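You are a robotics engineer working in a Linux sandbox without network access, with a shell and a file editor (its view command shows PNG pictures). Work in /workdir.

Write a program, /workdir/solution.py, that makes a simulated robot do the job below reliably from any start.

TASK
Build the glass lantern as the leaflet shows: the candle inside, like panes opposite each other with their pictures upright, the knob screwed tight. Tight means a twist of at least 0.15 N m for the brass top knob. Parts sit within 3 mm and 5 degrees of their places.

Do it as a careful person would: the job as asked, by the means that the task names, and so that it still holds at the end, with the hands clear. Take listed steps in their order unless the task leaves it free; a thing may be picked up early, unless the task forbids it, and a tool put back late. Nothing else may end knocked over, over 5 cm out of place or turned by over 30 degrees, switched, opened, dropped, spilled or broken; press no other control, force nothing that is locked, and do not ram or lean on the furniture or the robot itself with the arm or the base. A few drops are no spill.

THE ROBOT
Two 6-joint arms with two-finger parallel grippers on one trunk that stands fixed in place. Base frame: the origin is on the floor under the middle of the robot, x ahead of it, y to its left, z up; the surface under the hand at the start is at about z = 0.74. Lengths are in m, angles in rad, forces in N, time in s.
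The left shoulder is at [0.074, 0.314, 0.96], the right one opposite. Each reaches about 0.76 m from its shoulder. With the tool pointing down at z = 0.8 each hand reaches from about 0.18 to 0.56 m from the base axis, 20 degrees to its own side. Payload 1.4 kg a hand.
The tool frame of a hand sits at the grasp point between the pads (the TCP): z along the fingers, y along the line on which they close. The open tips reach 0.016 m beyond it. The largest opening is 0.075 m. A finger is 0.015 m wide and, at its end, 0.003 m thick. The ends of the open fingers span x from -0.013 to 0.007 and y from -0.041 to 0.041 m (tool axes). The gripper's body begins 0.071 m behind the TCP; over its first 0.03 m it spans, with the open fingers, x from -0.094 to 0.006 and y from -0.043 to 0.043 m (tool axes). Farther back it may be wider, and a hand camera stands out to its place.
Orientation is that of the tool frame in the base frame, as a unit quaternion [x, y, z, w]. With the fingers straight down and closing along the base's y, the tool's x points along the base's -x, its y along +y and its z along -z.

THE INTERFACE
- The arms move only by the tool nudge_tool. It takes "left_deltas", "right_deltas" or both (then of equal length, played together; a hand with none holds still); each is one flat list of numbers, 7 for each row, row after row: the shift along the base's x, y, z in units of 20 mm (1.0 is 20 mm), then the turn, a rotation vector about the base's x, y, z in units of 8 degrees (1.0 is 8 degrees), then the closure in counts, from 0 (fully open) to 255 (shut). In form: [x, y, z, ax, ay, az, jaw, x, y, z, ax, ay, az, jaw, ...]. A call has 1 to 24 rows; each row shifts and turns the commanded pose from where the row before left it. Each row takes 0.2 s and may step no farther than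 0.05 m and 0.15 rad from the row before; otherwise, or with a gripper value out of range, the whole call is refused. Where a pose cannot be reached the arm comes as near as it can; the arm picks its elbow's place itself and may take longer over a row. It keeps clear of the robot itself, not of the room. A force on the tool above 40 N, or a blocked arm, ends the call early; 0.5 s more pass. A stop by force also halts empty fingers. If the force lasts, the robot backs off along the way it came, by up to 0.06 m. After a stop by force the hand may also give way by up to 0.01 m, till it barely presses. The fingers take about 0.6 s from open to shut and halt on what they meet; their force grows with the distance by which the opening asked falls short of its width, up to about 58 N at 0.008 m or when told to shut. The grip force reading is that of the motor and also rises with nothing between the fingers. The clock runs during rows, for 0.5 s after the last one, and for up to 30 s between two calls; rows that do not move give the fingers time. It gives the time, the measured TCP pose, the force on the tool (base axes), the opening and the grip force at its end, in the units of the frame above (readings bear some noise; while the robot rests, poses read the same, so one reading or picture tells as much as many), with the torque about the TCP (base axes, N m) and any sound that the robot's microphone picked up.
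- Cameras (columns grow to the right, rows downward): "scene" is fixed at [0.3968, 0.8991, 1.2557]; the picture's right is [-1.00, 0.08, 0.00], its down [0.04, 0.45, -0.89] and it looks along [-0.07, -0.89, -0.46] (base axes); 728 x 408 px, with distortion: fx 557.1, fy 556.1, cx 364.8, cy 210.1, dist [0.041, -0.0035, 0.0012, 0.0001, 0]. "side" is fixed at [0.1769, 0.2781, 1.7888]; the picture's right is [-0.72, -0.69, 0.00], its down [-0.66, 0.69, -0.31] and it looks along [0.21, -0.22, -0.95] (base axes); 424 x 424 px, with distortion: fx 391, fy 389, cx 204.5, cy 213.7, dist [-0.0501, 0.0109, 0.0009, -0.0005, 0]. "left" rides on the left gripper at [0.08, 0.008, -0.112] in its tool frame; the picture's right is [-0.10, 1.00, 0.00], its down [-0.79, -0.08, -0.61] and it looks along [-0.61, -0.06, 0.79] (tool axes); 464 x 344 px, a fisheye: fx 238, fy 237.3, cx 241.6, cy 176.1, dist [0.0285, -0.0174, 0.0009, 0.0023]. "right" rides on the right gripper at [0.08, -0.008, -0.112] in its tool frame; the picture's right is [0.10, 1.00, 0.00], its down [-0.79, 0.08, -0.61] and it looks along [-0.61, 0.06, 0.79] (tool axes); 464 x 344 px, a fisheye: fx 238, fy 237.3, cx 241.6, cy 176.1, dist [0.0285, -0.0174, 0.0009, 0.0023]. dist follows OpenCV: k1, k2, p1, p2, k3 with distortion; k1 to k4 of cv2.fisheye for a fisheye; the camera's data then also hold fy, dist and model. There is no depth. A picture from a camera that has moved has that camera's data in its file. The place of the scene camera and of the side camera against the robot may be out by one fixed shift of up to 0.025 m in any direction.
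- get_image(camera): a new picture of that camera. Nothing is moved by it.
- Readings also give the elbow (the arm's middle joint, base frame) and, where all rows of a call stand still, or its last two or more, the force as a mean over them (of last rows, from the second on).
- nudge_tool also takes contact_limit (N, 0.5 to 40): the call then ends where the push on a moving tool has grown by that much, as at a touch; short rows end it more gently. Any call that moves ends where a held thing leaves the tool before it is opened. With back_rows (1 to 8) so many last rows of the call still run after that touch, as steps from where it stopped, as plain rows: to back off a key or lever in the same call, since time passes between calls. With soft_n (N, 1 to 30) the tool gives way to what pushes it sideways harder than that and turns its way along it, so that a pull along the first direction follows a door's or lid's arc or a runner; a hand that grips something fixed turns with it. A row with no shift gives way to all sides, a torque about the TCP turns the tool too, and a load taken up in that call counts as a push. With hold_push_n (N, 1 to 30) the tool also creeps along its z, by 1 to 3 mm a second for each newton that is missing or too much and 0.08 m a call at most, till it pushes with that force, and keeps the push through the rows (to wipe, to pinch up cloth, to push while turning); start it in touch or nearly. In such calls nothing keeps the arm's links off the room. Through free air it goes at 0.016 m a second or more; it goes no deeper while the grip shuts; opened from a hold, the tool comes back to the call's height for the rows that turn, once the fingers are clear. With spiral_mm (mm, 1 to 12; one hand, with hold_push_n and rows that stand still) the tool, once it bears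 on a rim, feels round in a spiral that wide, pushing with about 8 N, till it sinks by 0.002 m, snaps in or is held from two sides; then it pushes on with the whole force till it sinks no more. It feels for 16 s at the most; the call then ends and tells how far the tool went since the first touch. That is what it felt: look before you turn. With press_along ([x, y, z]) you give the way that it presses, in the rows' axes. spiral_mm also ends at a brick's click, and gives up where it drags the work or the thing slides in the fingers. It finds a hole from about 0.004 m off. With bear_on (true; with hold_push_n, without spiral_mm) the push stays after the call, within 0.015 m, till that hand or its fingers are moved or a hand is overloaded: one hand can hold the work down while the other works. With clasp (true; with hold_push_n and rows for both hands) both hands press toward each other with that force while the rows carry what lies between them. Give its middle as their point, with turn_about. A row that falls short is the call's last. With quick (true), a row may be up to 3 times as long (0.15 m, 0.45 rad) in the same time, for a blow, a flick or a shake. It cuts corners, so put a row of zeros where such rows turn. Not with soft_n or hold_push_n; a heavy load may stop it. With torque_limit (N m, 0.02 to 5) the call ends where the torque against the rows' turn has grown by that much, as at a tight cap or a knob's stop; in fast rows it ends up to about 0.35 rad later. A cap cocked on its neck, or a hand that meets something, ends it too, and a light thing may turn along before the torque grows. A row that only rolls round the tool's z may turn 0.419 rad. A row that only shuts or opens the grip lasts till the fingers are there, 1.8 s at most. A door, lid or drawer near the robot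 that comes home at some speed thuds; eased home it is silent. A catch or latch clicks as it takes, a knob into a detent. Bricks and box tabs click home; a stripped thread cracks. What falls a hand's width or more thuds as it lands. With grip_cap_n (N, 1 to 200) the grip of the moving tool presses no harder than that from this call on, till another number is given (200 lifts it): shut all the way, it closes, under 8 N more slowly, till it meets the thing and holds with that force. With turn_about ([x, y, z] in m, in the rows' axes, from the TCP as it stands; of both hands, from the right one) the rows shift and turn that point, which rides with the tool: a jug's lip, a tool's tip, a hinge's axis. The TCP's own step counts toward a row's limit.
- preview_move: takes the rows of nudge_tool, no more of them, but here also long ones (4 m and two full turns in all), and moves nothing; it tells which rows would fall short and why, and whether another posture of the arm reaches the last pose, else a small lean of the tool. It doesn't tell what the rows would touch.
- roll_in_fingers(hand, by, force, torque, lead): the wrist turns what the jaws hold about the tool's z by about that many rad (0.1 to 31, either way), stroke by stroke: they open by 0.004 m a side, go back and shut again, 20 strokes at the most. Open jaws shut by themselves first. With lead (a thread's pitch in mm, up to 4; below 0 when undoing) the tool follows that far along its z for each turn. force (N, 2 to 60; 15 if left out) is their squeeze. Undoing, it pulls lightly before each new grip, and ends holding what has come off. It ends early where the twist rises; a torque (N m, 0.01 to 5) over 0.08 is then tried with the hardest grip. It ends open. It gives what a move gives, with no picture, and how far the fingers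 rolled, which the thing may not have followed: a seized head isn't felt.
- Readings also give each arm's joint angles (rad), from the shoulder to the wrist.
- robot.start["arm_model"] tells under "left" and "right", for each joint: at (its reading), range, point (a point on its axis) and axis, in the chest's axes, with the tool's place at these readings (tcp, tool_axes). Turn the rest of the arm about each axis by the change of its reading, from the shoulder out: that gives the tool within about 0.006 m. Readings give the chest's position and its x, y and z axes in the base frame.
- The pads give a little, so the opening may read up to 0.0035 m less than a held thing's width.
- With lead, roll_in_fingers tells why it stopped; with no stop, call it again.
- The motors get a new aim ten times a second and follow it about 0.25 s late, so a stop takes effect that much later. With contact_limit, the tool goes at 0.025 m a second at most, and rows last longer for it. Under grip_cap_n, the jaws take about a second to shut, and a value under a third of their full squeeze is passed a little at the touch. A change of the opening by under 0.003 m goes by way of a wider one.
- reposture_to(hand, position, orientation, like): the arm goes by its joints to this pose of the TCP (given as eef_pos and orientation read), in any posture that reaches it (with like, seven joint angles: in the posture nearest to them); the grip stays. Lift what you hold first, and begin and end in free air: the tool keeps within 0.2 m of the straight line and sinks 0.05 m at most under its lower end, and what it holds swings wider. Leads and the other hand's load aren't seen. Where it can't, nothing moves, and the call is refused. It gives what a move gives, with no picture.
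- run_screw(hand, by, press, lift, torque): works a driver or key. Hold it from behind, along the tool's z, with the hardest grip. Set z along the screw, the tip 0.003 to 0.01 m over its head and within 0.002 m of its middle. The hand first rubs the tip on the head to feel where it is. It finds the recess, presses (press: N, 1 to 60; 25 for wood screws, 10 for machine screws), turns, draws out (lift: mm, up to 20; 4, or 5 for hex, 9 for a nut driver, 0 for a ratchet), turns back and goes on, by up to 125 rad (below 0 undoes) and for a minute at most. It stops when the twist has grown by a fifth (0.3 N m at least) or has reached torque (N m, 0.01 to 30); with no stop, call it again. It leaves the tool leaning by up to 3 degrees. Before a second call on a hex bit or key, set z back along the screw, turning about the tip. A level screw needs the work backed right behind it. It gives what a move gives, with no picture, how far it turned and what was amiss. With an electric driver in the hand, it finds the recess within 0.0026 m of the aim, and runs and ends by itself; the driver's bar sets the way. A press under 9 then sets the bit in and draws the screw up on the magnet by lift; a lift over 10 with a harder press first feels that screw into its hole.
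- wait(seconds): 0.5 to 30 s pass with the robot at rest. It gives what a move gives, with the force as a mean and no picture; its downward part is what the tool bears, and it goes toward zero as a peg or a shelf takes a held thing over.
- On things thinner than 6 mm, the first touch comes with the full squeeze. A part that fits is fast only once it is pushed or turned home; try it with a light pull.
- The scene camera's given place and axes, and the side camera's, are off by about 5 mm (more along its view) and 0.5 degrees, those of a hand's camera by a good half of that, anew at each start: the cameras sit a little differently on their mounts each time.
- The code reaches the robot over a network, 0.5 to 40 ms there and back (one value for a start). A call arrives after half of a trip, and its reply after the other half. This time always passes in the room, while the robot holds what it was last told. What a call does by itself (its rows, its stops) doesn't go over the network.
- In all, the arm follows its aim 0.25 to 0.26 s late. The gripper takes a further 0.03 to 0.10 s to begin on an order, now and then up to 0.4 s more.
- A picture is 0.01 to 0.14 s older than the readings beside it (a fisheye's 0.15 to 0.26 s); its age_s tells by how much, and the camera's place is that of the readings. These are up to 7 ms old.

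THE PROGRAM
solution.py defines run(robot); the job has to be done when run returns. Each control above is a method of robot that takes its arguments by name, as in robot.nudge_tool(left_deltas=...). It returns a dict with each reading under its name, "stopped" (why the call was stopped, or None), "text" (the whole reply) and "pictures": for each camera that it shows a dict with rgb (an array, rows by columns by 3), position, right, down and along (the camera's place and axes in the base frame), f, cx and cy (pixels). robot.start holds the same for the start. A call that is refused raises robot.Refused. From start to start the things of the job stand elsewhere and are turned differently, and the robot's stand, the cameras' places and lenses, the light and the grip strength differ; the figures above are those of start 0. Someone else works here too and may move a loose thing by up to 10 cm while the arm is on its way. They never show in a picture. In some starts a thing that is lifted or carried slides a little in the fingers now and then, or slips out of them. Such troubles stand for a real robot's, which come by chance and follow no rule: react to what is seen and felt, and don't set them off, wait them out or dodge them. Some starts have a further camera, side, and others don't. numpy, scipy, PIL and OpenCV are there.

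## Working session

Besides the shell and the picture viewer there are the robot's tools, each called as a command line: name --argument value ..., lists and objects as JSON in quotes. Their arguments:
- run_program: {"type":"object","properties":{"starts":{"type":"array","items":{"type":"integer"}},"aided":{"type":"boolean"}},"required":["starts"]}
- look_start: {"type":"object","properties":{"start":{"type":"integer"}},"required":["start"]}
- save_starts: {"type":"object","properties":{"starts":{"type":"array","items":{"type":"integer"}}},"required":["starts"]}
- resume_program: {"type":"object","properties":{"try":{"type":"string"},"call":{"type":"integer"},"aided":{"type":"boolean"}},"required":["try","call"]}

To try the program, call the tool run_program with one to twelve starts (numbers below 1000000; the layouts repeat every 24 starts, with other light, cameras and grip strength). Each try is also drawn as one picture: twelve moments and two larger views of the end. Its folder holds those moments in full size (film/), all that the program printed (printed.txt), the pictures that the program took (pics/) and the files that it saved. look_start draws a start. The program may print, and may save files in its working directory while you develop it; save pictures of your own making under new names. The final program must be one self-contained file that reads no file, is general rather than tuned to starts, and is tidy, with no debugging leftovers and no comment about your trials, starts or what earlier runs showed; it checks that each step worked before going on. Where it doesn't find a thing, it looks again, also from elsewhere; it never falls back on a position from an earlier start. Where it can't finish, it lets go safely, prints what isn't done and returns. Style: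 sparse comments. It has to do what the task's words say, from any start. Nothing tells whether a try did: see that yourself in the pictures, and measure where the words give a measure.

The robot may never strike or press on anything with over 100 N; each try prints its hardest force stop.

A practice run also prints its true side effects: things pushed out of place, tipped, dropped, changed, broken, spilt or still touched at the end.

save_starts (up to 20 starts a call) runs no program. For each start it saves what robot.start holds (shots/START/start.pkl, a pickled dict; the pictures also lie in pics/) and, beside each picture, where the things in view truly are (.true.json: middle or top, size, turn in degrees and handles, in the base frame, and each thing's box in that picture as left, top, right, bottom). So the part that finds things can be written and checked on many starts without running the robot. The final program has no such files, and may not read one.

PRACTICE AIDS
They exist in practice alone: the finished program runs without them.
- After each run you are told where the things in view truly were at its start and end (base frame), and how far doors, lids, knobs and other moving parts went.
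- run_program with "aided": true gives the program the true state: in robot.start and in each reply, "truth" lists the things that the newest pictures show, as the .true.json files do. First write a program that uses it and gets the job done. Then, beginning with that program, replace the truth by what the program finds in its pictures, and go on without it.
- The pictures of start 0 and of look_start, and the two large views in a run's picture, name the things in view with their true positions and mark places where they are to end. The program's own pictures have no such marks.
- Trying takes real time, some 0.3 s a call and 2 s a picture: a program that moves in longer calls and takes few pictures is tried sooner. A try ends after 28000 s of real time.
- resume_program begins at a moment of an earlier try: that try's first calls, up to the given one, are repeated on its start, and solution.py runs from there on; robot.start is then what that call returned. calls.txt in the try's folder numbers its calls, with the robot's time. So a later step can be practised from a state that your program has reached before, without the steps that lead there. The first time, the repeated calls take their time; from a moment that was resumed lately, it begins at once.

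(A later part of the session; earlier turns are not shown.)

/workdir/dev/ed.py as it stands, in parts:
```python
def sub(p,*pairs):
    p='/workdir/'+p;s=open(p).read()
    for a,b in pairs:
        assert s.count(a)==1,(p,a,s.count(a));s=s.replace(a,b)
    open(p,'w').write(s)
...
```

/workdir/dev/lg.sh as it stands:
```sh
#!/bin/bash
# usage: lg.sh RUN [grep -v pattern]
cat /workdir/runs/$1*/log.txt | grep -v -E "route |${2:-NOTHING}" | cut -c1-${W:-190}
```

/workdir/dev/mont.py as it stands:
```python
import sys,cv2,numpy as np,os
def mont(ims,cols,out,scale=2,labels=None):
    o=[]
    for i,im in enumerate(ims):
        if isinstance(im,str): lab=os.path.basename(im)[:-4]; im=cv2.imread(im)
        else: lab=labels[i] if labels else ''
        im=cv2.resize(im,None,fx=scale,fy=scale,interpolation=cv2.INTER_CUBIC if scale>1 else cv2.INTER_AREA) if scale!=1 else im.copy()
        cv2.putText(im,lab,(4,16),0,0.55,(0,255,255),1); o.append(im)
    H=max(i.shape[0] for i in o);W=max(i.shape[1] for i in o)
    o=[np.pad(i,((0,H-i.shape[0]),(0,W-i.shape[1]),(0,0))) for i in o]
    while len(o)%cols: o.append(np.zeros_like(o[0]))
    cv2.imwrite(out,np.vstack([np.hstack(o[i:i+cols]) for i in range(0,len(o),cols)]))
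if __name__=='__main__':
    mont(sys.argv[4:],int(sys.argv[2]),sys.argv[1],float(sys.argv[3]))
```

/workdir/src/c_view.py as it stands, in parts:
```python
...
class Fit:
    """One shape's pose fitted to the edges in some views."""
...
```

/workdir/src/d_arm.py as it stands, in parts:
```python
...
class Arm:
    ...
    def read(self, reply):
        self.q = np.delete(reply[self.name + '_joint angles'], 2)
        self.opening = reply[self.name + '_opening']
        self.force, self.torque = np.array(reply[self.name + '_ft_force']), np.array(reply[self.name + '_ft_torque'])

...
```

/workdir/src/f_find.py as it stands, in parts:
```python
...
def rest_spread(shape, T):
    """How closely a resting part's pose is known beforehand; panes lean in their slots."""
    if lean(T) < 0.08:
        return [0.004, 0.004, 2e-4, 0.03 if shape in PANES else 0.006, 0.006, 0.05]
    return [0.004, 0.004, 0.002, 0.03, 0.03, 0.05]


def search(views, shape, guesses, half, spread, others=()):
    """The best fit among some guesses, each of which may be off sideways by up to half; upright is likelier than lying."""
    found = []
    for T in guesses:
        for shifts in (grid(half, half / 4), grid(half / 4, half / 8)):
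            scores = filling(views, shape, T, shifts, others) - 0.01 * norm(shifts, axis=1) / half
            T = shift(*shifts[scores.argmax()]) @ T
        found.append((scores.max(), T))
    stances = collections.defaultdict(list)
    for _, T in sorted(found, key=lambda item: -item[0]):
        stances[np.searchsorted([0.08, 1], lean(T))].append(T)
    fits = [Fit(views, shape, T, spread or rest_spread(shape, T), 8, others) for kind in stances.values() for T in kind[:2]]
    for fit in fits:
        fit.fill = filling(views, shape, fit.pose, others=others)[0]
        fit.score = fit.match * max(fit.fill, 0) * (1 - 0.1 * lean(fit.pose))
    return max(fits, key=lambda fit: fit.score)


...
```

```bash
cd /workdir; cat src/a_geom.py src/d_arm.py
```

```text
"""Builds the glass lantern: cup, candle, posts, panes, roof, cowl and knob."""
import collections
import contextlib
import functools
import itertools

import cv2
import numpy as np
from scipy.spatial import ConvexHull
from scipy.spatial.transform import Rotation

# ---------------------------------------------------------------- geometry

X, Y, Z = np.eye(3)
DOWN = np.diag([-1.0, 1.0, -1.0])
TABLE = 0.74
rad = np.radians
norm = np.linalg.norm


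class Trouble(Exception):
    """A step that did not work out."""


def rx(a):
    c, s = np.cos(a), np.sin(a)
    return np.array([[1, 0, 0], [0, c, -s], [0, s, c]])


def ry(a):
    c, s = np.cos(a), np.sin(a)
    return np.array([[c, 0, s], [0, 1, 0], [-s, 0, c]])


def rz(a):
    c, s = np.cos(a), np.sin(a)
    return np.array([[c, -s, 0], [s, c, 0], [0, 0, 1]])


def rot(v):
    return cv2.Rodrigues(np.array(v, float))[0]


def rotvec(R):
    return Rotation.from_matrix(R).as_rotvec()


def skew(v):
    return np.array([[0, -v[2], v[1]], [v[2], 0, -v[0]], [-v[1], v[0], 0]])


def unit(v):
    return v / (norm(v, axis=-1, keepdims=True) + 1e-12)


def pose(R=np.eye(3), p=0):
    T = np.eye(4)
    T[:3, :3], T[:3, 3] = R, p
    return T


def shift(*p):
    return pose(p=p)


def inv(T):
    return pose(T[:3, :3].T, -T[:3, :3].T @ T[:3, 3])


def apply(T, points):
    return points @ T[:3, :3].T + T[:3, 3]


def twist(x):
    return pose(rot(x[3:]), x[:3])


def untwist(T):
    return np.r_[T[:3, 3], rotvec(T[:3, :3])]


def adjoint(T):
    A = np.zeros((6, 6))
    A[:3, :3] = A[3:, 3:] = T[:3, :3]
    A[:3, 3:] = skew(T[:3, 3]) @ T[:3, :3]
    return A


def blend(A, B, t):
    turn = rotvec(B[:3, :3] @ A[:3, :3].T)
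    return pose(rot(t * turn) @ A[:3, :3], A[:3, 3] + t * (B[:3, 3] - A[:3, 3]))


def lean(T):
    return float(np.arccos(np.clip(T[2, 2], -1, 1)))


def heading(T):
    return np.arctan2(T[1, 0] - T[0, 1], T[0, 0] + T[1, 1])


def levelled(T):
    return pose(rz(heading(T)), T[:3, 3])


def turns(count):
    return [pose(rz(2 * np.pi * k / count)) for k in range(count)]


def aligned(T, other, folds):
    """T, turned by its own symmetry so that it points most nearly like the other pose."""
    angle, step = heading(inv(T) @ other), 2 * np.pi / folds
    return T @ pose(rz(angle if folds > 4 else step * round(angle / step)))


def corners(lo, hi):
    return np.array(list(itertools.product(*zip(lo, hi))), float)


class Solid:
    """A convex body, kept as its bounding planes."""

    def __init__(self, points):
        self.points = np.array(points, float)
        planes = np.unique(ConvexHull(self.points).equations.round(6), axis=0)
        self.normals, self.offsets = planes[:, :3], planes[:, 3]
        self.centre = self.points.mean(0)
        self.radius = norm(self.points - self.centre, axis=1).max()

    def distance(self, points):
        return (points @ self.normals.T + self.offsets).max(1)

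    def rind(self, step):
        """Points on the edges and faces, about one step apart."""
        rows = [self.points]
        for a, b, c in self.points[ConvexHull(self.points).simplices]:
            n = int(2 * max(norm(a - b), norm(b - c), norm(c - a)) / step) + 1
            rows += [a + (b - a) * i / n + np.outer(np.arange(n + 1 - i), c - a) / n for i in range(n + 1)]
        rows = np.vstack(rows)
        return rows[np.unique(np.round(rows / step), axis=0, return_index=True)[1]]

    def hides(self, points, eye, grow):
        start = points @ self.normals.T + self.offsets - grow
        end = self.normals @ eye + self.offsets - grow
        t = start / (start - end + 1e-12)
        enter = np.where(start > end, t, 0).max(1).clip(0)
        leave = np.where(start < end, t, 1).min(1).clip(None, 1)
        return enter < leave


# ---------------------------------------------------------------- kinematics

UPPER, FORE, FORE_ANGLE = 0.264, np.hypot(0.245, 0.06), np.arctan2(0.06, 0.245)
WRIST = np.array([0.044, 0, 0.1663])
LOWEST = np.array([-1.5, -1.2, 0.3, -1.536, 0.4, -2.059])
HIGHEST = np.array([1.5, 1.7, 2.9, 1.536, 2.74, 2.059])


def chain(side, q):
    """Joint points, joint axes and tool pose; side is 1 for the left arm, -1 for the right."""
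    R = rz(-side * q[0])
    base = np.array([0.06, 0.3 * side, 0.96])
    shoulder = base + 0.02 * R[:, 0]
    elbow = shoulder + R @ ry(q[1]) @ [0, 0, UPPER]
    pitch = elbow + R @ ry(q[1] + q[2] - np.pi / 2) @ [0.245, 0, 0.06]
    P = R @ ry(q[1] + q[2] + q[3] - np.pi)
    wrist = pitch - 0.074 * P[:, 2]
    Q = P @ rx(side * (q[4] - np.pi / 2))
    tool = Q @ rz(side * q[5]) @ DOWN
    axes = np.array([-side * Z, R[:, 1], R[:, 1], R[:, 1], side * P[:, 0], side * Q[:, 2]])
    return np.array([base, shoulder, elbow, pitch, wrist, wrist]), axes, pose(tool, wrist + tool @ WRIST)


def joints_for(side, T):
    """Joint angles for a tool pose; out of reach, the elbow comes out nearly straight."""
    R = T[:3, :3]
    w = T[:3, 3] - R @ WRIST - [0.06, 0.3 * side, 0.96]
    yaw = np.arctan2(w[1], w[0])
    M = rz(-yaw) @ R @ DOWN
    phi = np.arctan2(M[0, 2], M[2, 2])
    r, z = np.hypot(w[0], w[1]) - 0.02 + 0.074 * np.sin(phi), w[2] + 0.074 * np.cos(phi)
    span = np.hypot(r, z)
    bend = np.arccos(min(0.993, max(-1, (span ** 2 - UPPER ** 2 - FORE ** 2) / (2 * UPPER * FORE))))
    lift = np.arctan2(r, z) - np.arctan2(FORE * np.sin(bend), UPPER + FORE * np.cos(bend))
    return np.array([-side * yaw, lift, bend + FORE_ANGLE, phi + np.pi - lift - bend - FORE_ANGLE,
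                     np.pi / 2 - side * np.arcsin(min(1, max(-1, M[1, 2]))), side * np.arctan2(M[1, 0], M[1, 1])])


def leeway(q):
    """How far the joints keep from their limits and the elbow from being stretched."""
    return min((q - LOWEST).min(), (HIGHEST - q).min(), q[2] - 0.5)


def sag_torques(side, q):
    points, axes, tool = chain(side, q)
    places = np.array([points[1:3].mean(0), points[2:4].mean(0), points[4], apply(tool, np.array([-0.04, 0, -0.11]))])
    carried = np.array([[0, 0, 0, 0], [1.4, 1, 0.5, 1], [0, 1, 0.5, 1], [0, 0, 0.5, 1], [0, 0, 0, 1], [0, 0, 0, 1]])
    lever = carried @ places - carried.sum(1)[:, None] * points
    return 9.81 * (axes[:, 1] * lever[:, 0] - axes[:, 0] * lever[:, 1])


# ---------------------------------------------------------------- arms

# Sections of a finger: z, the far end of its x, and its inner and outer y.
FINGER = [[(0.016, -0.011, 0, 0.003), (-0.0085, -0.025, 0, 0.0065)],
          [(-0.0085, -0.025, 0, 0.0065), (-0.023, -0.035, 0, 0.012), (-0.05, -0.053, 0, 0.023), (-0.066, -0.066, 0, 0.023)],
          [(0.008, -0.015, 0.002, 0.004), (-0.023, -0.048, 0.002, 0.009)],
          [(-0.023, -0.048, 0.002, 0.009), (-0.046, -0.094, 0.002, 0.016), (-0.066, -0.094, 0.002, 0.023)]]
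FINGERS = {side: [Solid([(x, side * y, z) for z, far, *ys in part for x in (far, 0.007) for y in ys]) for part in FINGER] for side in (-1, 1)}
BODY = Solid(corners((-0.094, -0.046, -0.16), (0.01, 0.046, -0.066)))
CAMERA = Solid(corners((0.06, -0.03, -0.145), (0.11, 0.03, -0.1)))
FULL_OPENING = 0.075
FRICTION = np.array([1.6, 5.5, 1.5, 1, 2.6, 2.3]) * 1e-3  # how far each joint stays behind its aim

# What the motors do not read: joint offsets, sag per N m, the camera's twist about the TCP, the whole arm's twist.
USUAL_ERRORS = np.array([0, 0, 0, 0, 0, 0, 0, 1.1, -0.5, 10, 19, 25, 0, 0, 0, 0, -2.5, 0, 0, 0, 2, 0, -19, 0]) * 1e-3
ERROR_SPREAD = np.array([8, 9, 7, 50, 30, 40, 1, 0.4, 0.5, 5, 6, 20, 0.5, 0.6, 0.5, 4, 3.5, 10, 1.2, 1.5, 1, 2.5, 3.5, 1]) * 1e-3


FINGER_RIND = {side: np.vstack([part.rind(step) for part, step in zip(FINGERS[side], (0.005, 0.012, 0.007, 0.01))]) for side in (-1, 1)}
HAND_RIND = np.vstack([BODY.rind(0.016), CAMERA.rind(0.014)])


def hand_solids(tool, opening, own):
    """What a hand hides from its own camera, or from the other one."""
    fingers = [(FINGERS[side][:2 if own else 4], tool @ shift(0, side * opening / 2, 0), 8e-4 if own else 0.003) for side in (-1, 1)]
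    return fingers + [([BODY] if own else [BODY, CAMERA], tool, 0.006)]


def finger_outline(opening):
    shape = Shape(None, 1)
    strokes = [((7.5, 2.5, 11), (7.5, 5.7, -7.5), 8), ((7.5, 10.7, -23), (7.5, 19.8, -45), 8), ((7.5, 22.5, -53), (7.5, 22.3, -64), 4),
               ((-13.1, 0, 8), (-37.9, 0, -30), 14), ((7.5, 0.8, 12.9), (7.5, 2.2, 12.9), 2)]
    for side, (a, b, count) in itertools.product((-1, 1), strokes):
        a, b = ((np.array(p) / 1000 + opening / 2 * Y) * [1, side, 1] for p in (a, b))
        shape.line(a, b, X, step=norm(a - b) / count)
    return shape


class Arm:
    """One arm: its calibration, its motions in true poses, and its camera."""

    def __init__(self, robot, name):
        self.robot, self.name, self.side = robot, name, 1 if name == 'left' else -1
        self.set_errors(USUAL_ERRORS)
        self.read(robot.start)
        self.aim = self.goal = self.q
        self.sag, self.drag = np.zeros((2, 6))
        self.parked = self.swept = self.engaged = False
        self.jaw, self.width, self.tint = FULL_OPENING, 0, np.zeros(2)
        self.other = self.held = self.grip = self.plan = self.sighted = None
        self.lens = picture = robot.start['pictures'][name]
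        axes = Rotation.from_matrix(np.c_[picture['right'], picture['down'], picture['along']]).as_matrix()
        self.mount = inv(chain(self.side, self.q)[2]) @ pose(axes, picture['position'])

    def read(self, reply):
        self.q = np.delete(reply[self.name + '_joint angles'], 2)
        self.opening = reply[self.name + '_opening']
        self.force, self.torque = np.array(reply[self.name + '_ft_force']), np.array(reply[self.name + '_ft_torque'])

    def set_errors(self, errors):
        self.errors, self.middle = errors, np.array([0.33, 0.3 * self.side, 0.88])
        self.home = joints_for(self.side, pose(DOWN, self.middle)) + errors[:6]
        self.frame = shift(*self.middle) @ twist(errors[18:]) @ shift(*-chain(self.side, self.home)[2][:3, 3])

    def true(self, q):
        return q + self.errors[:6] + self.errors[6:12] * sag_torques(self.side, q)

    def tool(self, q=None):
        return self.frame @ chain(self.side, self.true(self.q if q is None else q))[2]

    def solve(self, T):
        """The joint readings at which the tool truly has this pose."""
        q = joints_for(self.side, inv(self.frame) @ T) - self.errors[:6]
        return q if leeway(q) < -0.2 else 2 * q + self.errors[:6] - self.true(q)

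    def send(self, aims, **options):
        """Runs through joint aims; tells whether all of them were carried out."""
        closure = float(np.clip(255 * (1 - self.jaw / FULL_OPENING), 0, 255))
        rows, reached = [], []
        for a, b in zip([self.aim] + aims, aims):
            A, B = (chain(self.side, q)[2] for q in (a, b))
            count = int(max(norm((B - A)[:3, 3]) / 0.045, norm(rotvec(B[:3, :3] @ A[:3, :3].T)) / 0.14)) + 1
            rows += [[*(B - A)[:3, 3] / 0.02 / count, *rotvec(B[:3, :3] @ A[:3, :3].T) / rad(8) / count, closure]] * count
            reached += [a + (b - a) * (k + 1) / count for k in range(count)]
        for first in range(0, len(rows), 24):
            reply = self.robot.nudge_tool(**{self.name + '_deltas': np.ravel(rows[first:first + 24]).tolist()}, **options)
            self.aim = reached[first:first + 24][-1]
            self.read(reply)
            if self.held:
                self.held.pose = self.tool() @ self.grip
            short = reply['stopped'] or 'out of reach' in reply['text']
            if short:
                self.aim = self.goal = self.q
            if short and self.held:
                self.read(self.robot.wait(seconds=1))
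            if self.held and (self.opening < 0.4 * self.width or 'left the tool' in reply['text']):
                thing, self.held = self.held, None
                thing.lose('slipped out of the fingers')
            if short:
                return False
        return True

    def follow(self, path, loaded=False, rest=1, **options):
        """Follows joint readings, making up for sag and friction; in contact (loaded), for the sag last seen in free air."""
        if not loaded:
            change = self.aim - self.q - FRICTION * self.drag - self.sag
            self.sag, self.goal = self.sag + change * (0.65 if norm(change) < 0.035 else 1), self.q
        aims = []
        for q in path:
            self.drag, self.goal = np.clip(self.drag + (q - self.goal) / 0.003, -1, 1), q
            aims.append(np.clip(q + self.sag + FRICTION * self.drag, LOWEST, HIGHEST))
        return self.send(aims + aims[-1:] * rest, **options)

    def line(self, A, B, step):
        turn = norm(rotvec(A[:3, :3].T @ B[:3, :3]))
        count = int(max(norm((B - A)[:3, 3]) / step, turn / min(0.1, 6 * step))) + 1
        poses = [blend(A, B, (k + 1) / count) for k in range(count)]
        solved = [np.clip(self.solve(T), LOWEST, HIGHEST) for T in poses]
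        if max(norm(untwist(inv(T) @ self.tool(q)) * [1, 1, 1, 0.1, 0.1, 0.1]) for T, q in zip(poses, solved)) > 0.007:
            raise Trouble('a straight move is out of reach')
        return solved

    def slide(self, T, step=0.01, loaded=False, **options):
        return self.follow(self.line(self.tool(self.goal if loaded else self.q), T, step), loaded, **options)

    def settle(self, T, within=0.001, tip=np.zeros(3)):
        """Corrects until a point of the tool lies where this pose has it; the height matters less."""
        for _ in range(8):
            off = apply(self.tool(), tip) - apply(T, tip)
            if norm(off[:2]) < within and abs(off[2]) < within + 0.001:
                break
            self.slide(T)

    def set_jaw(self, opening, **options):
        self.jaw = opening
        self.send([self.aim] * 3, **options)

    def look(self):
        return View(self.robot.get_image(camera=self.name)['pictures'][self.name], self)

    def foresee(self, q):
        """The view that the camera would have at these joint readings, with the jaws open."""
        view = View(self.lens, self)
        view.q, view.opening = q, self.opening if self.held else FULL_OPENING
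        view.place()
        return view

    def find_fingers(self, views):
        """Corrects the camera's place on the hand by where the fingers show."""
        offsets = []
        for view in views:
            view.blockers, shape = [], finger_outline(view.opening)
            fits = [Fit([view], shape, view.tool, [0.003] * 3 + [1e-5] * 3, 6, seed=view.tool @ shift(x, y, 0))
                    for x in (-0.004, 0, 0.004) for y in (-0.002, 0.002)]
            offsets.append((inv(view.tool) @ max(fits, key=lambda fit: fit.match).pose)[:3, 3])
        self.mount = shift(*-np.median(offsets, 0)) @ self.mount
        for view in views:
            view.place()
```

```bash
cd /workdir; cat dev/tr.py | head -40; OMP_NUM_THREADS=1 python dev/tr.py 036_start56 a 3 1.4 0 238 240 242 238r 2>&1 | tail -3; dev/lg.sh 036_start56 | sed -n '/STEP 5/,$p' | head -12
```

```text
# python dev/tr.py RUN out cols zoom box call...   overlays of fits on a run's pictures
import sys,types
exec(open('/workdir/dev/lib.py').read())
SH={'plinth':PLINTH,'roof':ROOF,'post':POST,'rack':RACK,'board':BOARD,'pane0':PANES[0],'pane1':PANES[1],'cup':CUP,'candle':CANDLE,'cowl':COWL,'knob':KNOB}
class Trace:
    def __init__(s,run):
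        s.dir=glob.glob(f'/workdir/runs/{run}*')[0];V,s.drawn,s.moves=pickle.load(open(s.dir+'/trace.pkl','rb'));s.V={v['call']:v for v in V}
        F=[f for f in sorted(glob.glob(s.dir+'/pics/*.png')) if not f.split('/')[-1].startswith('000_')];s.files=dict(zip(sorted(s.V),F[-len(V):]))
    def view(s,c):
        d=s.V[c];a=object.__new__(Arm);a.side=d['side'];a.set_errors(d['errors']);a.mount,a.tint,a.q,a.opening=d['mount'],d['tint'],d['q'],d['opening'];a.grip=d['grip'];a.other=types.SimpleNamespace(tool=lambda:d['other_hand'][2][0] if 'other_hand' in d else shift(9,9,9),opening=norm((d['other_hand'][0][0]-d['other_hand'][1][0])[:3,3]) if 'other_hand' in d else 0)
        v=View(dict(d['pic'],rgb=cv2.imread(s.files[c])[...,::-1].copy()),a);v.things=[Thing(n,SH[k],T) for n,k,T in d['things']];v.truth=d['truth'];v.held=d['held'];v.call=c
        v.fits=[(SH[k],v.tool@T) for cc,k,T in s.drawn if cc==c];return v
if sys.argv[0].endswith('tr.py'):
    t=Trace(sys.argv[1]);z=float(sys.argv[4]);box=int(sys.argv[5]);ims=[];C=[(0,255,0),(255,0,255),(255,255,0),(0,0,255)]
    for c in sys.argv[6:]:
        v=t.view(int(c.rstrip('rc')));ims.append(draw(v,[] if c[-1]=='r' else [(sh,T,C[i%4],[x for x in v.things if norm(x.middle-apply(T,sh.middle))>.012 and x.name!='board']) for i,(sh,T) in enumerate(v.fits)],z,box))
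    mont(ims,int(sys.argv[3]),'/workdir/v/'+sys.argv[2]+'.png',1,sys.argv[6:])
210 STEP 5 done; resume at call 208 clock 326 cpu 2
210  pick post left cost 0.52 pitch -0 lean 0
214   resight post True m0.45 f0.84 n116 err[-10.8 -0.1 0.4] t1/0 0.1s
214  pick post left cost 0.53 pitch -0 lean 0
216   resight post True m0.47 f0.82 n115 err[-10.7 1.6 0.3] t0/0 0.1s
218   resight post True m0.76 f0.72 n170 err[1.4 -0.4 0.4] t0/0 0.1s
218  pick post left cost 0.52 pitch -0 lean 0
220   resight post True m0.47 f0.79 n116 err[-8.5 -0.1 0.3] t1/0 0.0s
220  pick post left cost 0.53 pitch -0 lean 0
222   resight post True m0.58 f0.76 n115 err[-8.3 0.6 0.2] t0/0 0.1s
224   resight post True m0.80 f0.73 n170 err[1.8 -0.5 0.2] t0/0 0.1s
224  pick post left cost 0.52 pitch -0 lean 0
```

```bash
cd /workdir; cat src/c_view.py
```

```text
# ---------------------------------------------------------------- pictures

# Ranges of hue (degrees), saturation and brightness, as logarithms against the table's colour.
COLOURS = {
    'dark': [((-10, 37), (0.09, 0.5), (-2.6, -0.45)), ((-10, 55), (0.09, 0.7), (-2.6, -1.2))],
    'wood': [((44, 58), (0.33, 0.58), (-1.5, -0.25)), ((42, 58), (0.33, 0.7), (-2.0, -0.9))],
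    'board': [((48, 80), (0.19, 0.32), (-0.7, 0.5))],
    'copper': [((29, 50), (0.5, 1.1), (-1.6, 0.4))],
    'brass': [((62, 90), (0.42, 2.0), (-1.8, 0.6))],
    'wax': [((35, 100), (0.035, 0.16), (-0.1, 0.7)), ((48, 100), (0.05, 0.18), (-0.6, 0.7))],
    'orange': [((-20, 47), (0.48, 1.2), (-1.4, 0.1)), ((-50, 45), (0.12, 1.2), (-2.4, -0.9))],
    'green': [((92, 230), (0.12, 1.0), (-1.4, 0.1)), ((75, 260), (0.06, 1.0), (-2.4, -0.8))],
    'table': [((-180, 360), (-1, 0.035), (-0.6, 0.3))],
}


def within(value, limits, soft):
    return np.clip(np.minimum(value - limits[0], limits[1] - value) / soft + 1, 0, 1)


def chroma(rgb):
    level = np.log(cv2.GaussianBlur(rgb.astype(np.float32), (0, 0), 0.7) + 12)
    return level[..., :2] - level[..., 1:], level[..., 1]


def hidden(points, eye, things, blockers=()):
    """Which points the things, or further (solids, pose, growth) triples, hide from the eye."""
    result, rays = np.zeros(len(points), bool), unit(points - eye)
    for solids, T, grow in list(blockers) + [(thing.shape.solids, thing.pose, 5e-4) for thing in things]:
        back = inv(T)
        for solid in solids:
            towards = apply(T, solid.centre) - eye
            near = ~result & (rays @ towards > np.sqrt(max(0, towards @ towards - (solid.radius + 2 * grow) ** 2)) - 1e-9)
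            near |= norm(towards) < solid.radius + 2 * grow
            if near.any():
                result[near] |= solid.hides(apply(back, points[near]), apply(back, eye), grow)
    return result


class View:
    """A hand camera's picture, with the camera's pose in the base frame."""

    def __init__(self, picture, arm):
        self.rgb, self.arm, self.q, self.opening = picture['rgb'], arm, arm.q, arm.opening
        self.focal, self.centre = np.array([picture['f'], picture['fy']]), np.array([picture['cx'], picture['cy']])
        self.dist = np.r_[np.array(picture['dist'])[::-1], 1]
        self.masks, self.other_hand = {}, hand_solids(arm.other.tool(), arm.other.opening, own=False)
        self.place()

    def place(self, correction=np.eye(4)):
        self.tool = correction @ self.arm.tool(self.q)
        self.pose = self.tool @ twist(self.arm.errors[12:18]) @ self.arm.mount
        self.eye = self.pose[:3, 3]
        self.blockers = hand_solids(self.tool, self.opening, own=True) + self.other_hand

    def light(self):
        return cv2.GaussianBlur(((self.rgb / 128) ** 2.1 * 128).astype(np.float32), (0, 0), 0.6)

    def tones(self):
        cast, level = chroma(self.rgb)
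        white = (self.rgb > [249, 249, 220]).all(2)
        cast = (cast - self.arm.tint) * ~white[..., None]
        saturation = norm(cast, axis=2)
        table = level[(saturation < 0.02) & (level > np.log(120))]
        level = level - (np.percentile(table, 65) if len(table) > 2000 else np.log(200))
        clipped = (self.rgb[..., 0] > 249) & (level < cast[..., 1] - 0.03)
        saturation[clipped] = np.maximum(saturation[clipped], 0.22)
        white &= level > 0.08  # overexposed wax
        cast[white], saturation[white] = (0.04, 0.07), 0.08
        return np.degrees(np.arctan2(cast[..., 1], cast[..., 0]) + 1.5) % 360 - np.degrees(1.5), saturation, level

    def mask(self, colour):
        """How well each pixel fits the colour, from 0 to 1."""
        if colour not in self.masks:
            hue, saturation, level = self.tones
            fits = [within(hue, a, 5) * within(saturation, b, 0.015 + 0.1 * saturation) * within(level, c, 0.2) for a, b, c in COLOURS[colour]]
            self.masks[colour] = mask = np.max(fits, 0).astype(np.float32)
            if colour in ('brass', 'copper', 'orange', 'green'):  # highlights and pictures belong to them
                outlines = cv2.findContours((mask > 0.5).astype(np.uint8), cv2.RETR_EXTERNAL, cv2.CHAIN_APPROX_SIMPLE)[0]
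                cv2.drawContours(mask, outlines, -1, 1.0, cv2.FILLED)
        return self.masks[colour]

    def project(self, points):
        p = (points - self.eye) @ self.pose[:3, :3]
        r = np.hypot(p[..., 0], p[..., 1]) + 1e-12
        angle = np.arctan2(r, p[..., 2])
        bent = angle * np.polyval(self.dist, np.minimum(angle ** 2, 2.0))
        return p[..., :2] * (bent / r)[..., None] * self.focal + self.centre

    def sees(self, points, others=()):
        """Which points lie in the picture and are hidden neither by the hand nor by the other things."""
        size = np.array(self.rgb.shape[1::-1])
        off = self.project(points) - size / 2
        seen = (abs(off) < size / 2 - 4).all(1) & (norm(off, axis=1) < 245)
        seen[seen] = ~hidden(points[seen], self.eye, others, self.blockers)
        return seen

    @staticmethod
    def sample(image, uv, mode=cv2.INTER_LINEAR):
        uv = uv.astype(np.float32)
        return cv2.remap(image, uv[..., 0], uv[..., 1], mode, borderMode=cv2.BORDER_REPLICATE)

    def edge_near(self, uv, normals, reach, colour, outline):
        """Offset along each (outward) normal to the most likely edge, and how much that edge counts."""
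        steps = np.arange(-int(reach) - 4, int(reach) + 4.01, 0.5)
        line = uv[:, None] + steps[None, :, None] * normals[:, None]
        along = normals[:, None, ::-1] * [1, -1]
        profile = sum(self.sample(self.light, line + a * along, cv2.INTER_CUBIC) for a in (-1, 0, 1)) / 3
        slope = norm(profile[:, 4:-2] - profile[:, 2:-4], axis=2)
        before, here, after = slope[:, :-2], slope[:, 1:-1], slope[:, 2:]
        offset = steps[4:-4] + 0.25 * (before - after) / np.minimum(before - 2 * here + after, -1e-6)
        strength = here / np.sqrt(profile[:, 4:-4].mean(2).clip(0) + 25)
        strength = np.minimum(strength, 1.5) * (here > before) * (here >= after) * (strength > 0.25)
        if colour:
            fits = self.sample(self.mask(colour), line)
            inner, outer = np.maximum(fits[:, :-8], fits[:, 2:-6]), fits[:, 8:]
            strength *= (0.15 + 0.85 * inner) * np.where(outline[:, None], 1 - 0.6 * outer, 0.1 + 0.9 * outer)
        best = np.arange(len(uv)), (strength * np.exp(-0.5 * (offset / reach) ** 2)).argmax(1)
        return np.where(strength[best] > 0, offset[best], 0), np.minimum(strength[best], 1)

    def edge_terms(self, shape, T, reach, others, start):
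        """Edge offsets in pixels, their weights and their slopes against a twist of T; the others hide it as at its start."""
        eye = apply(inv(T), self.eye)
        points, directions, out = shape.contour(eye)
        plain = shape is CANDLE or shape in PANES and (reach < 2.5 or abs(unit(eye)[1]) < 0.15)  # their rims have no colour of their own
        colour = None if plain else shape.colour
        seen = self.sees(apply(T, points)) & (out.any(1) | (reach < 4) | plain)
        seen[seen] = ~hidden(apply(start, points[seen]), self.eye, others)
        points, directions, out = points[seen], directions[seen], out[seen]
        if len(points) < 12:
            return np.zeros(0), np.zeros(0), np.zeros((0, 6))
        uv = self.project(apply(T, points))
        slopes = np.stack([self.project(apply(T, points + 1e-5 * axis)) - uv for axis in np.eye(3)], 2) / 1e-5
        normals = unit(np.einsum('nij,nj->ni', slopes, directions)[:, ::-1] * [1, -1])
        slopes = np.einsum('ni,nij->nj', normals, slopes)
        sign = np.where((slopes * out).sum(1) < 0, -1, 1)[:, None]
        found = self.edge_near(uv, normals * sign, reach, colour, out.any(1))
        return *found, sign * np.c_[slopes, np.cross(points, slopes)]

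    def fill(self, shape, T, shifts, others=()):
        """For each shift of the shape: how well its colour fills it and stops at its outline, and how much of it shows."""
        eye = apply(inv(T), self.eye)
        skin, (points, _, out) = shape.surface(eye, T[2, :3]), shape.contour(eye)
        halo = (points + out * 3 * norm(eye) / self.focal[0])[out.any(1)]
        if len(skin) < 8 or not len(halo):
            return np.zeros((2, len(shifts)))
        parts = []
        for points in (skin[::len(skin) // 50 + 1], halo[::len(halo) // 40 + 1]):
            points = apply(T, points) + shifts[:, None]
            seen = self.sees(points.reshape(-1, 3), others).reshape(points.shape[:2])
            fits = self.sample(self.mask(shape.colour), self.project(points))
            parts += [(fits * seen).sum(1) / (seen.sum(1) + 1e-6), seen.mean(1)]
        return parts[0] - 0.7 * parts[2], np.minimum(parts[1], parts[3])


def table_tint(views):
    """The table's colour cast in one camera: the commonest nearly grey cast on the table's plane."""
    spots, casts = np.array(list(itertools.product(np.arange(0.3, 0.62, 0.01), np.arange(-0.6, 0.6, 0.01), [TABLE]))), []
    for view in views:
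        u, v = view.project(spots[view.sees(spots)]).astype(int).T
        casts.append(chroma(view.rgb)[0][v, u][(view.rgb[v, u].max(1) < 250) & (view.rgb[v, u].min(1) > 90)])
    casts, tint = np.vstack(casts), np.array([-0.02, 0.05])
    for width in (0.08, 0.05, 0.03, 0.02):
        tint = np.median(np.vstack([tint, casts[norm(casts - tint, axis=1) < width]]), 0)
    return tint


FIXED = (1e-7,) * 6


class Link:
    """An unknown pose, held to its start within the given spread."""

    def __init__(self, start, spread=FIXED, seed=None):
        self.start, self.spread, self.pose = start, np.array(spread), start if seed is None else seed


def adjust(sights, reach):
    """Fits links to edges. A sight is a view, a shape, the links whose product is its pose, and what may hide it.

    Gives each sight's match and count of edge points, and the information gained on the links."""
    links = list(dict.fromkeys(link for sight in sights for link in sight[2]))
    prior = np.diag(np.concatenate([link.spread for link in links]) ** -2)
    for width in [w for w in (12, 8, 6, 5, 4, 4, 2.5, 2, 1.5, 1, 1) if w <= reach]:
        terms = []
        for k, (view, shape, factors, others) in enumerate(sights):
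            T, start = (functools.reduce(np.matmul, poses) for poses in zip(*[(link.pose, link.start) for link in factors]))
            offset, strength, slopes = view.edge_terms(shape, T, width, others, start)
            J, tail = np.zeros((len(offset), len(links), 6)), np.eye(4)
            for link in factors[::-1]:
                J[:, links.index(link)], tail = slopes @ adjoint(inv(tail)), link.pose @ tail
            weight = strength * min(1, 80 / (strength.sum() + 1e-9)) / 0.4 ** 2
            terms.append((offset, strength, weight, J.reshape(len(offset), len(prior)), np.full(len(offset), k)))
        offset, strength, weight, J, owner = map(np.concatenate, zip(*terms))
        away, step = np.concatenate([untwist(inv(link.start) @ link.pose) for link in links]), np.zeros(len(prior))
        for _ in range(3):
            trust = weight / (1 + ((offset - J @ step) / (0.45 * width)) ** 2)
            info = J.T @ (J * trust[:, None])
            step = np.linalg.solve(info + prior, J.T @ (trust * offset) - prior @ away)
        for link, part in zip(links, step.reshape(-1, 6)):
            link.pose = link.pose @ twist(part)
    hits = np.minimum(2.5 * strength, 1) * np.exp(-0.5 * ((offset - J @ step) / 0.7) ** 2)
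    counts = np.bincount(owner, minlength=len(sights))
    return np.bincount(owner, hits, len(sights)) / np.maximum(counts, 1), counts, info


class Fit:
    """One shape's pose fitted to the edges in some views."""

    def __init__(self, views, shape, start, spread, reach=4, others=(), seed=None):
        link = Link(start, spread, seed)
        matches, counts, self.info = adjust([(view, shape, [link], others) for view in views], reach)
        self.pose, self.count, self.match = link.pose, counts.sum(), matches @ counts / max(counts.sum(), 1)
```

```bash
cd /workdir; OMP_NUM_THREADS=1 python dev/tr.py 036_start56 a 2 1.8 0 214 214r 218 218r 2>&1 | tail -3
```

```text
(no output)
```

View /workdir/v/a.png

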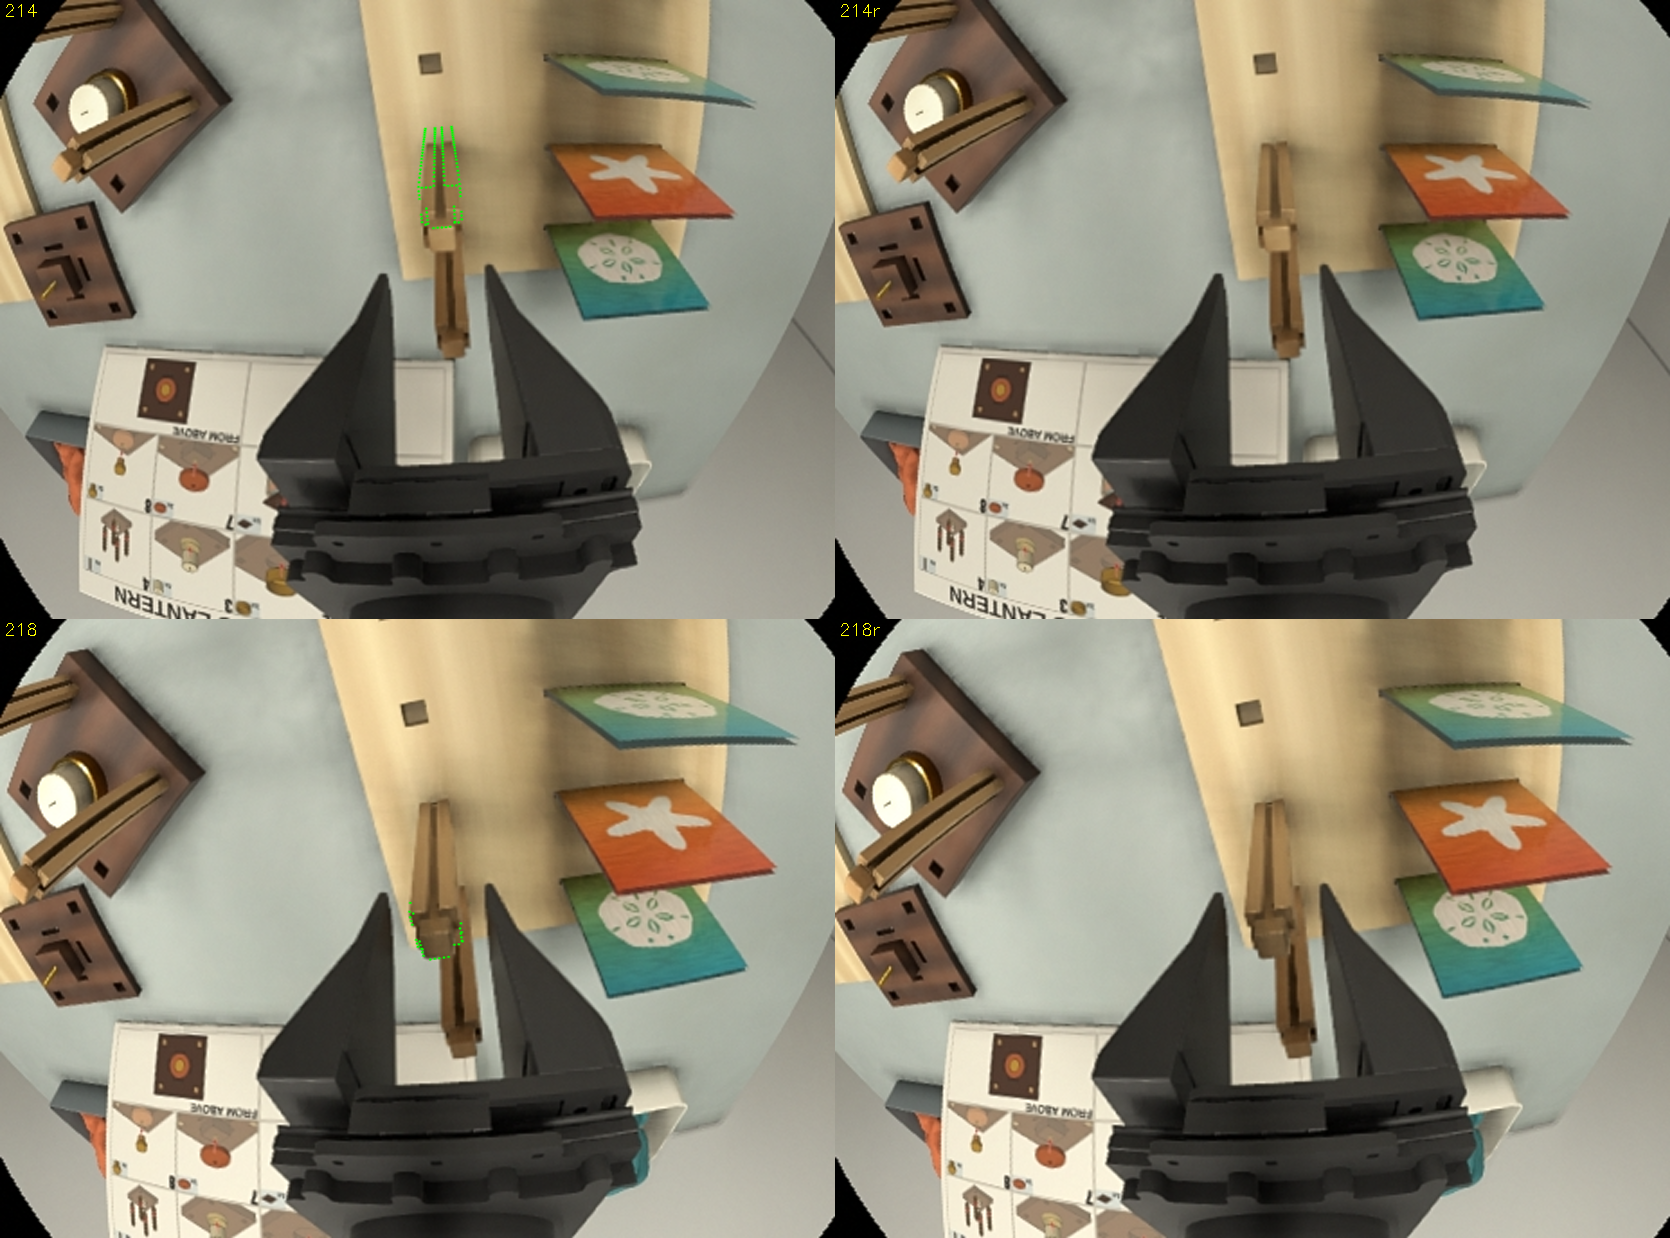

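```bash
cd /workdir; cat dev/ed.py; cat dev/lib.py | head -30; python - <<'E'
exec(open('/workdir/dev/ed.py').read())
sub('src/f_find.py',"""    fits = [Fit(views, shape, T, spread or rest_spread(shape, T), 8, others) for kind in stances.values() for T in kind[:2]]
""","""    starts = guesses[:1] + [T for kind in stances.values() for T in kind[:2]]
    fits = [Fit(views, shape, T, spread or rest_spread(shape, T), 8, others) for T in starts]
""")
E
git -C /workdir status 2>/dev/null | head -3; grep -n "starts = guesses" src/f_find.py
```

```text
def sub(p,*pairs):
    p='/workdir/'+p;s=open(p).read()
    for a,b in pairs:
        assert s.count(a)==1,(p,a,s.count(a));s=s.replace(a,b)
    open(p,'w').write(s)
def between(p,a,b,new):
    p='/workdir/'+p;s=open(p).read();i=s.index(a);j=s.index(b,i+1) if b else len(s);open(p,'w').write(s[:i]+new+s[j:])
import sys,glob,pickle,time
sys.path.insert(0,'/workdir/dev')
from mont import mont
for f in sorted(glob.glob('/workdir/src/*.py')): exec(compile(open(f).read(),f,'exec'))
np.set_printoptions(precision=2,suppress=True,linewidth=200)
def draw(v,items,z=2,box=None):
    im=cv2.resize(v.rgb[...,::-1],None,fx=z,fy=z,interpolation=cv2.INTER_CUBIC);allp=[np.zeros((0,2))]
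    for it in items:
        sh,T=it[:2];col=it[2] if len(it)>2 else (0,255,0)
        P=apply(T,sh.contour(apply(inv(T),v.eye))[0]);uv=v.project(P[v.sees(P,it[3] if len(it)>3 else ())]);allp.append(uv)
        for p in (uv+0.5)*z-0.5: cv2.circle(im,(int(p[0]*16),int(p[1]*16)),10,col,-1,cv2.LINE_AA,4)
    if box:
        allp=np.vstack(allp);c=(allp.mean(0)*z).astype(int) if len(allp) else np.array([box,box]);x=np.clip(c[0]-box//2,0,im.shape[1]-box);y=np.clip(c[1]-box//2,0,im.shape[0]-box);im=im[y:y+box,x:x+box]
    return im
def pics(run):
    """(hand, picture, opening, truth, tag) of a run, old or new log format"""
    L=pickle.load(open(f'/workdir/runs/{run}/log.pkl','rb'));out=[]
    if len(L[0])==2:
        last=L[0][1]
        for e in L:
            if e[0]=='move': last=e[1]
            if e[0]=='pic' and e[2] in('left','right'): out.append((e[2],e[1]['pictures'][e[2]],last[e[2]+'_opening'],e[1].get('truth'),e[3]))
        return out,L[0][1]
    last=L[0][2]
    for n,k,r in L:
        if 'left_opening' in r: last=r
        if n=='get_image' and k['camera'] in('left','right'): h=k['camera'];out.append((h,r['pictures'][h],last[h+'_opening'],r.get('truth'),''))
    return out,L[0][2]
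def pfit(vs,Ts,make,p,sched=(3,2,2,1.5,1,1,1),prior=0.003,spread=(.01,)*3+(.1,)*3,T0=None):
    """shape parameters, with one pose for each group of views"""Traceback (most recent call last):
  File "<stdin>", line 2, in <module>
  File "<string>", line 3, in sub
ValueError: too many values to unpack (expected 2)
```

```bash
cd /workdir; W=200 dev/lg.sh 036_start63 | sed -n '/STEP 11 done; resume at call 527/,$p' | head -70
```

```text
529 STEP 11 done; resume at call 527 clock 807 cpu 8
536   work 85 66 78 48 72 | 82 48 42 43 78 err[-0.5 -1.1 0.7] t0/0
536   leaning None 3.2s true [0, 0, 0, 0]
536  pick roof right cost 0.93 pitch -20 lean 0
539   resight roof True m0.88 f0.89 n391 err[-1.6 -3.9 4.2] t0/0 0.1s
541   resight roof True m0.86 f0.91 n347 err[-2.0 -4.1 3.8] t0/0 0.1s
548  insert roof
554   work - - 76 72 - | 85 75 70 - 31 off[3.6 -5.4 18.3][0.0 0.1 0.9] rel[-0.4 0.6 -0.7] t1 m59 n676 g[-5.1 2.1 30.6][-0.5 -19.3 -0.4]
558   work - - 78 44 - | 84 77 71 - 30 off[2.4 1.1 15.7][-0.2 0.3 0.5] rel[1.5 2.8 0.7] t1 m59 n675 g[-5.1 2.0 30.5][-0.4 -19.4 -0.4]
562   work - - 78 41 - | 85 78 69 - 35 off[0.4 1.0 16.4][0.5 -0.4 0.6] rel[1.7 3.1 0.4] t0 m58 n674 g[-5.1 2.3 30.6][-0.7 -19.2 -0.5]
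563     slide [1.3 3.0 6.3][0.5 -0.5 0.2] aim z 4.0 F [-0.2  0.3 -0.5]
566     slide [-2.2 3.3 19.1][0.5 -0.0 0.1] aim z 19.0 F [-1.7 -0.3 -1.6]
566 TROUBLE Trying again: the post has moved.
576   resight post True m0.74 f0.85 n247 err[-3.0 -1.8 1.6] t0/0 0.1s
581   resight post True m0.57 f0.68 n235 err[-0.6 -2.2 1.7] t0/0 0.1s
586   work 85 42 53 62 | - - - 58 err[-1.6 -3.8 -0.3] t0/0
586   misfit post m0.68 n228 [0.1 -0.4 0.2][-0.3 -0.3 -0.5] true [-0.0 0.5 -0.2] t0
586 STEP 11 done; resume at call 585 clock 929 cpu 2
591   work 73 51 50 53 69 | 86 62 77 54 74 err[-2.3 -1.8 0.3] t0/0
591   leaning None 3.0s true [0, 0, 0, 0]
591  insert roof
597   work - - 76 75 - | 85 80 67 - 28 off[0.3 -1.8 21.2][-1.0 0.9 -0.0] rel[-0.2 0.6 0.2] t2 m69 n660 g[-5.3 2.1 31.0][-0.3 -19.3 -0.5]
603 TROUBLE Trying again: the post has moved.
612   resight post True m0.69 f0.72 n353 err[-0.8 1.8 0.0] t0/0 0.1s
618   resight post True m0.69 f0.81 n218 err[-0.5 -1.8 0.1] t0/0 0.1s
622   work 89 83 55 53 | 79 - - 45 err[-1.0 -1.6 0.2] t0/0
622   misfit post m0.65 n234 [0.5 0.0 -0.1][-0.3 -0.2 -0.5] true [0.1 -0.1 -0.5] t0
622 STEP 11 done; resume at call 621 clock 1011 cpu 2
626   work 80 37 55 48 56 | 83 56 41 39 77 err[-1.3 -2.6 0.3] t0/0
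626   leaning None 3.0s true [0, 0, 0, 0]
626  insert roof
632   work - - 76 40 - | 83 74 77 - 31 off[1.2 0.4 23.2][0.1 -0.4 1.1] rel[1.5 3.0 -0.8] t1 m54 n684 g[-5.1 2.3 30.5][-0.7 -18.6 -0.7]
640 TROUBLE Trying again: the post has moved.
649   resight post True m0.76 f0.74 n335 err[-2.0 -0.2 1.7] t1/0 0.1s
654   resight post True m0.67 f0.84 n225 err[-1.2 -2.4 1.1] t1/0 0.1s
660   work 89 83 54 56 | 4 39 - 51 err[-1.5 -3.0 -0.4] t0/0
660   misfit post m0.54 n233 [-1.4 2.3 0.5][0.6 0.7 -0.9] true [-0.0 -0.1 -0.4] t0
660 STEP 11 done; resume at call 659 clock 1103 cpu 2
665   work 81 59 74 45 67 | 68 65 45 38 76 err[-1.6 -2.8 0.4] t0/0
665   leaning None 2.7s true [0, 0, 0, 0]
665  insert roof
676   held roof m83 n323 g[-5.7 2.0 31.6][0.1 -19.7 -0.5] op39.4 err[-2.0 -5.1 4.0] t2/2
682   resight roof True m0.88 f0.89 n366 err[-2.0 -4.7 4.2] t0/0 0.1s
682   set down at [304.0 -293.1 756.5]
683 END the roof and all steps after it, as the post has moved
```

```bash
cd /workdir; python - <<'E'
exec(open('/workdir/dev/ed.py').read())
sub('src/f_find.py',("""    fits = [Fit(views, shape, T, spread or rest_spread(shape, T), 8, others) for kind in stances.values() for T in kind[:2]]
""","""    starts = guesses[:1] + [T for kind in stances.values() for T in kind[:2]]
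    fits = [Fit(views, shape, T, spread or rest_spread(shape, T), 8, others) for T in starts]
"""))
E
OMP_NUM_THREADS=1 python dev/tr.py 036_start63 a 2 1.8 0 561 562 564 565  2>&1 | tail -3
```

```text
(no output)
```

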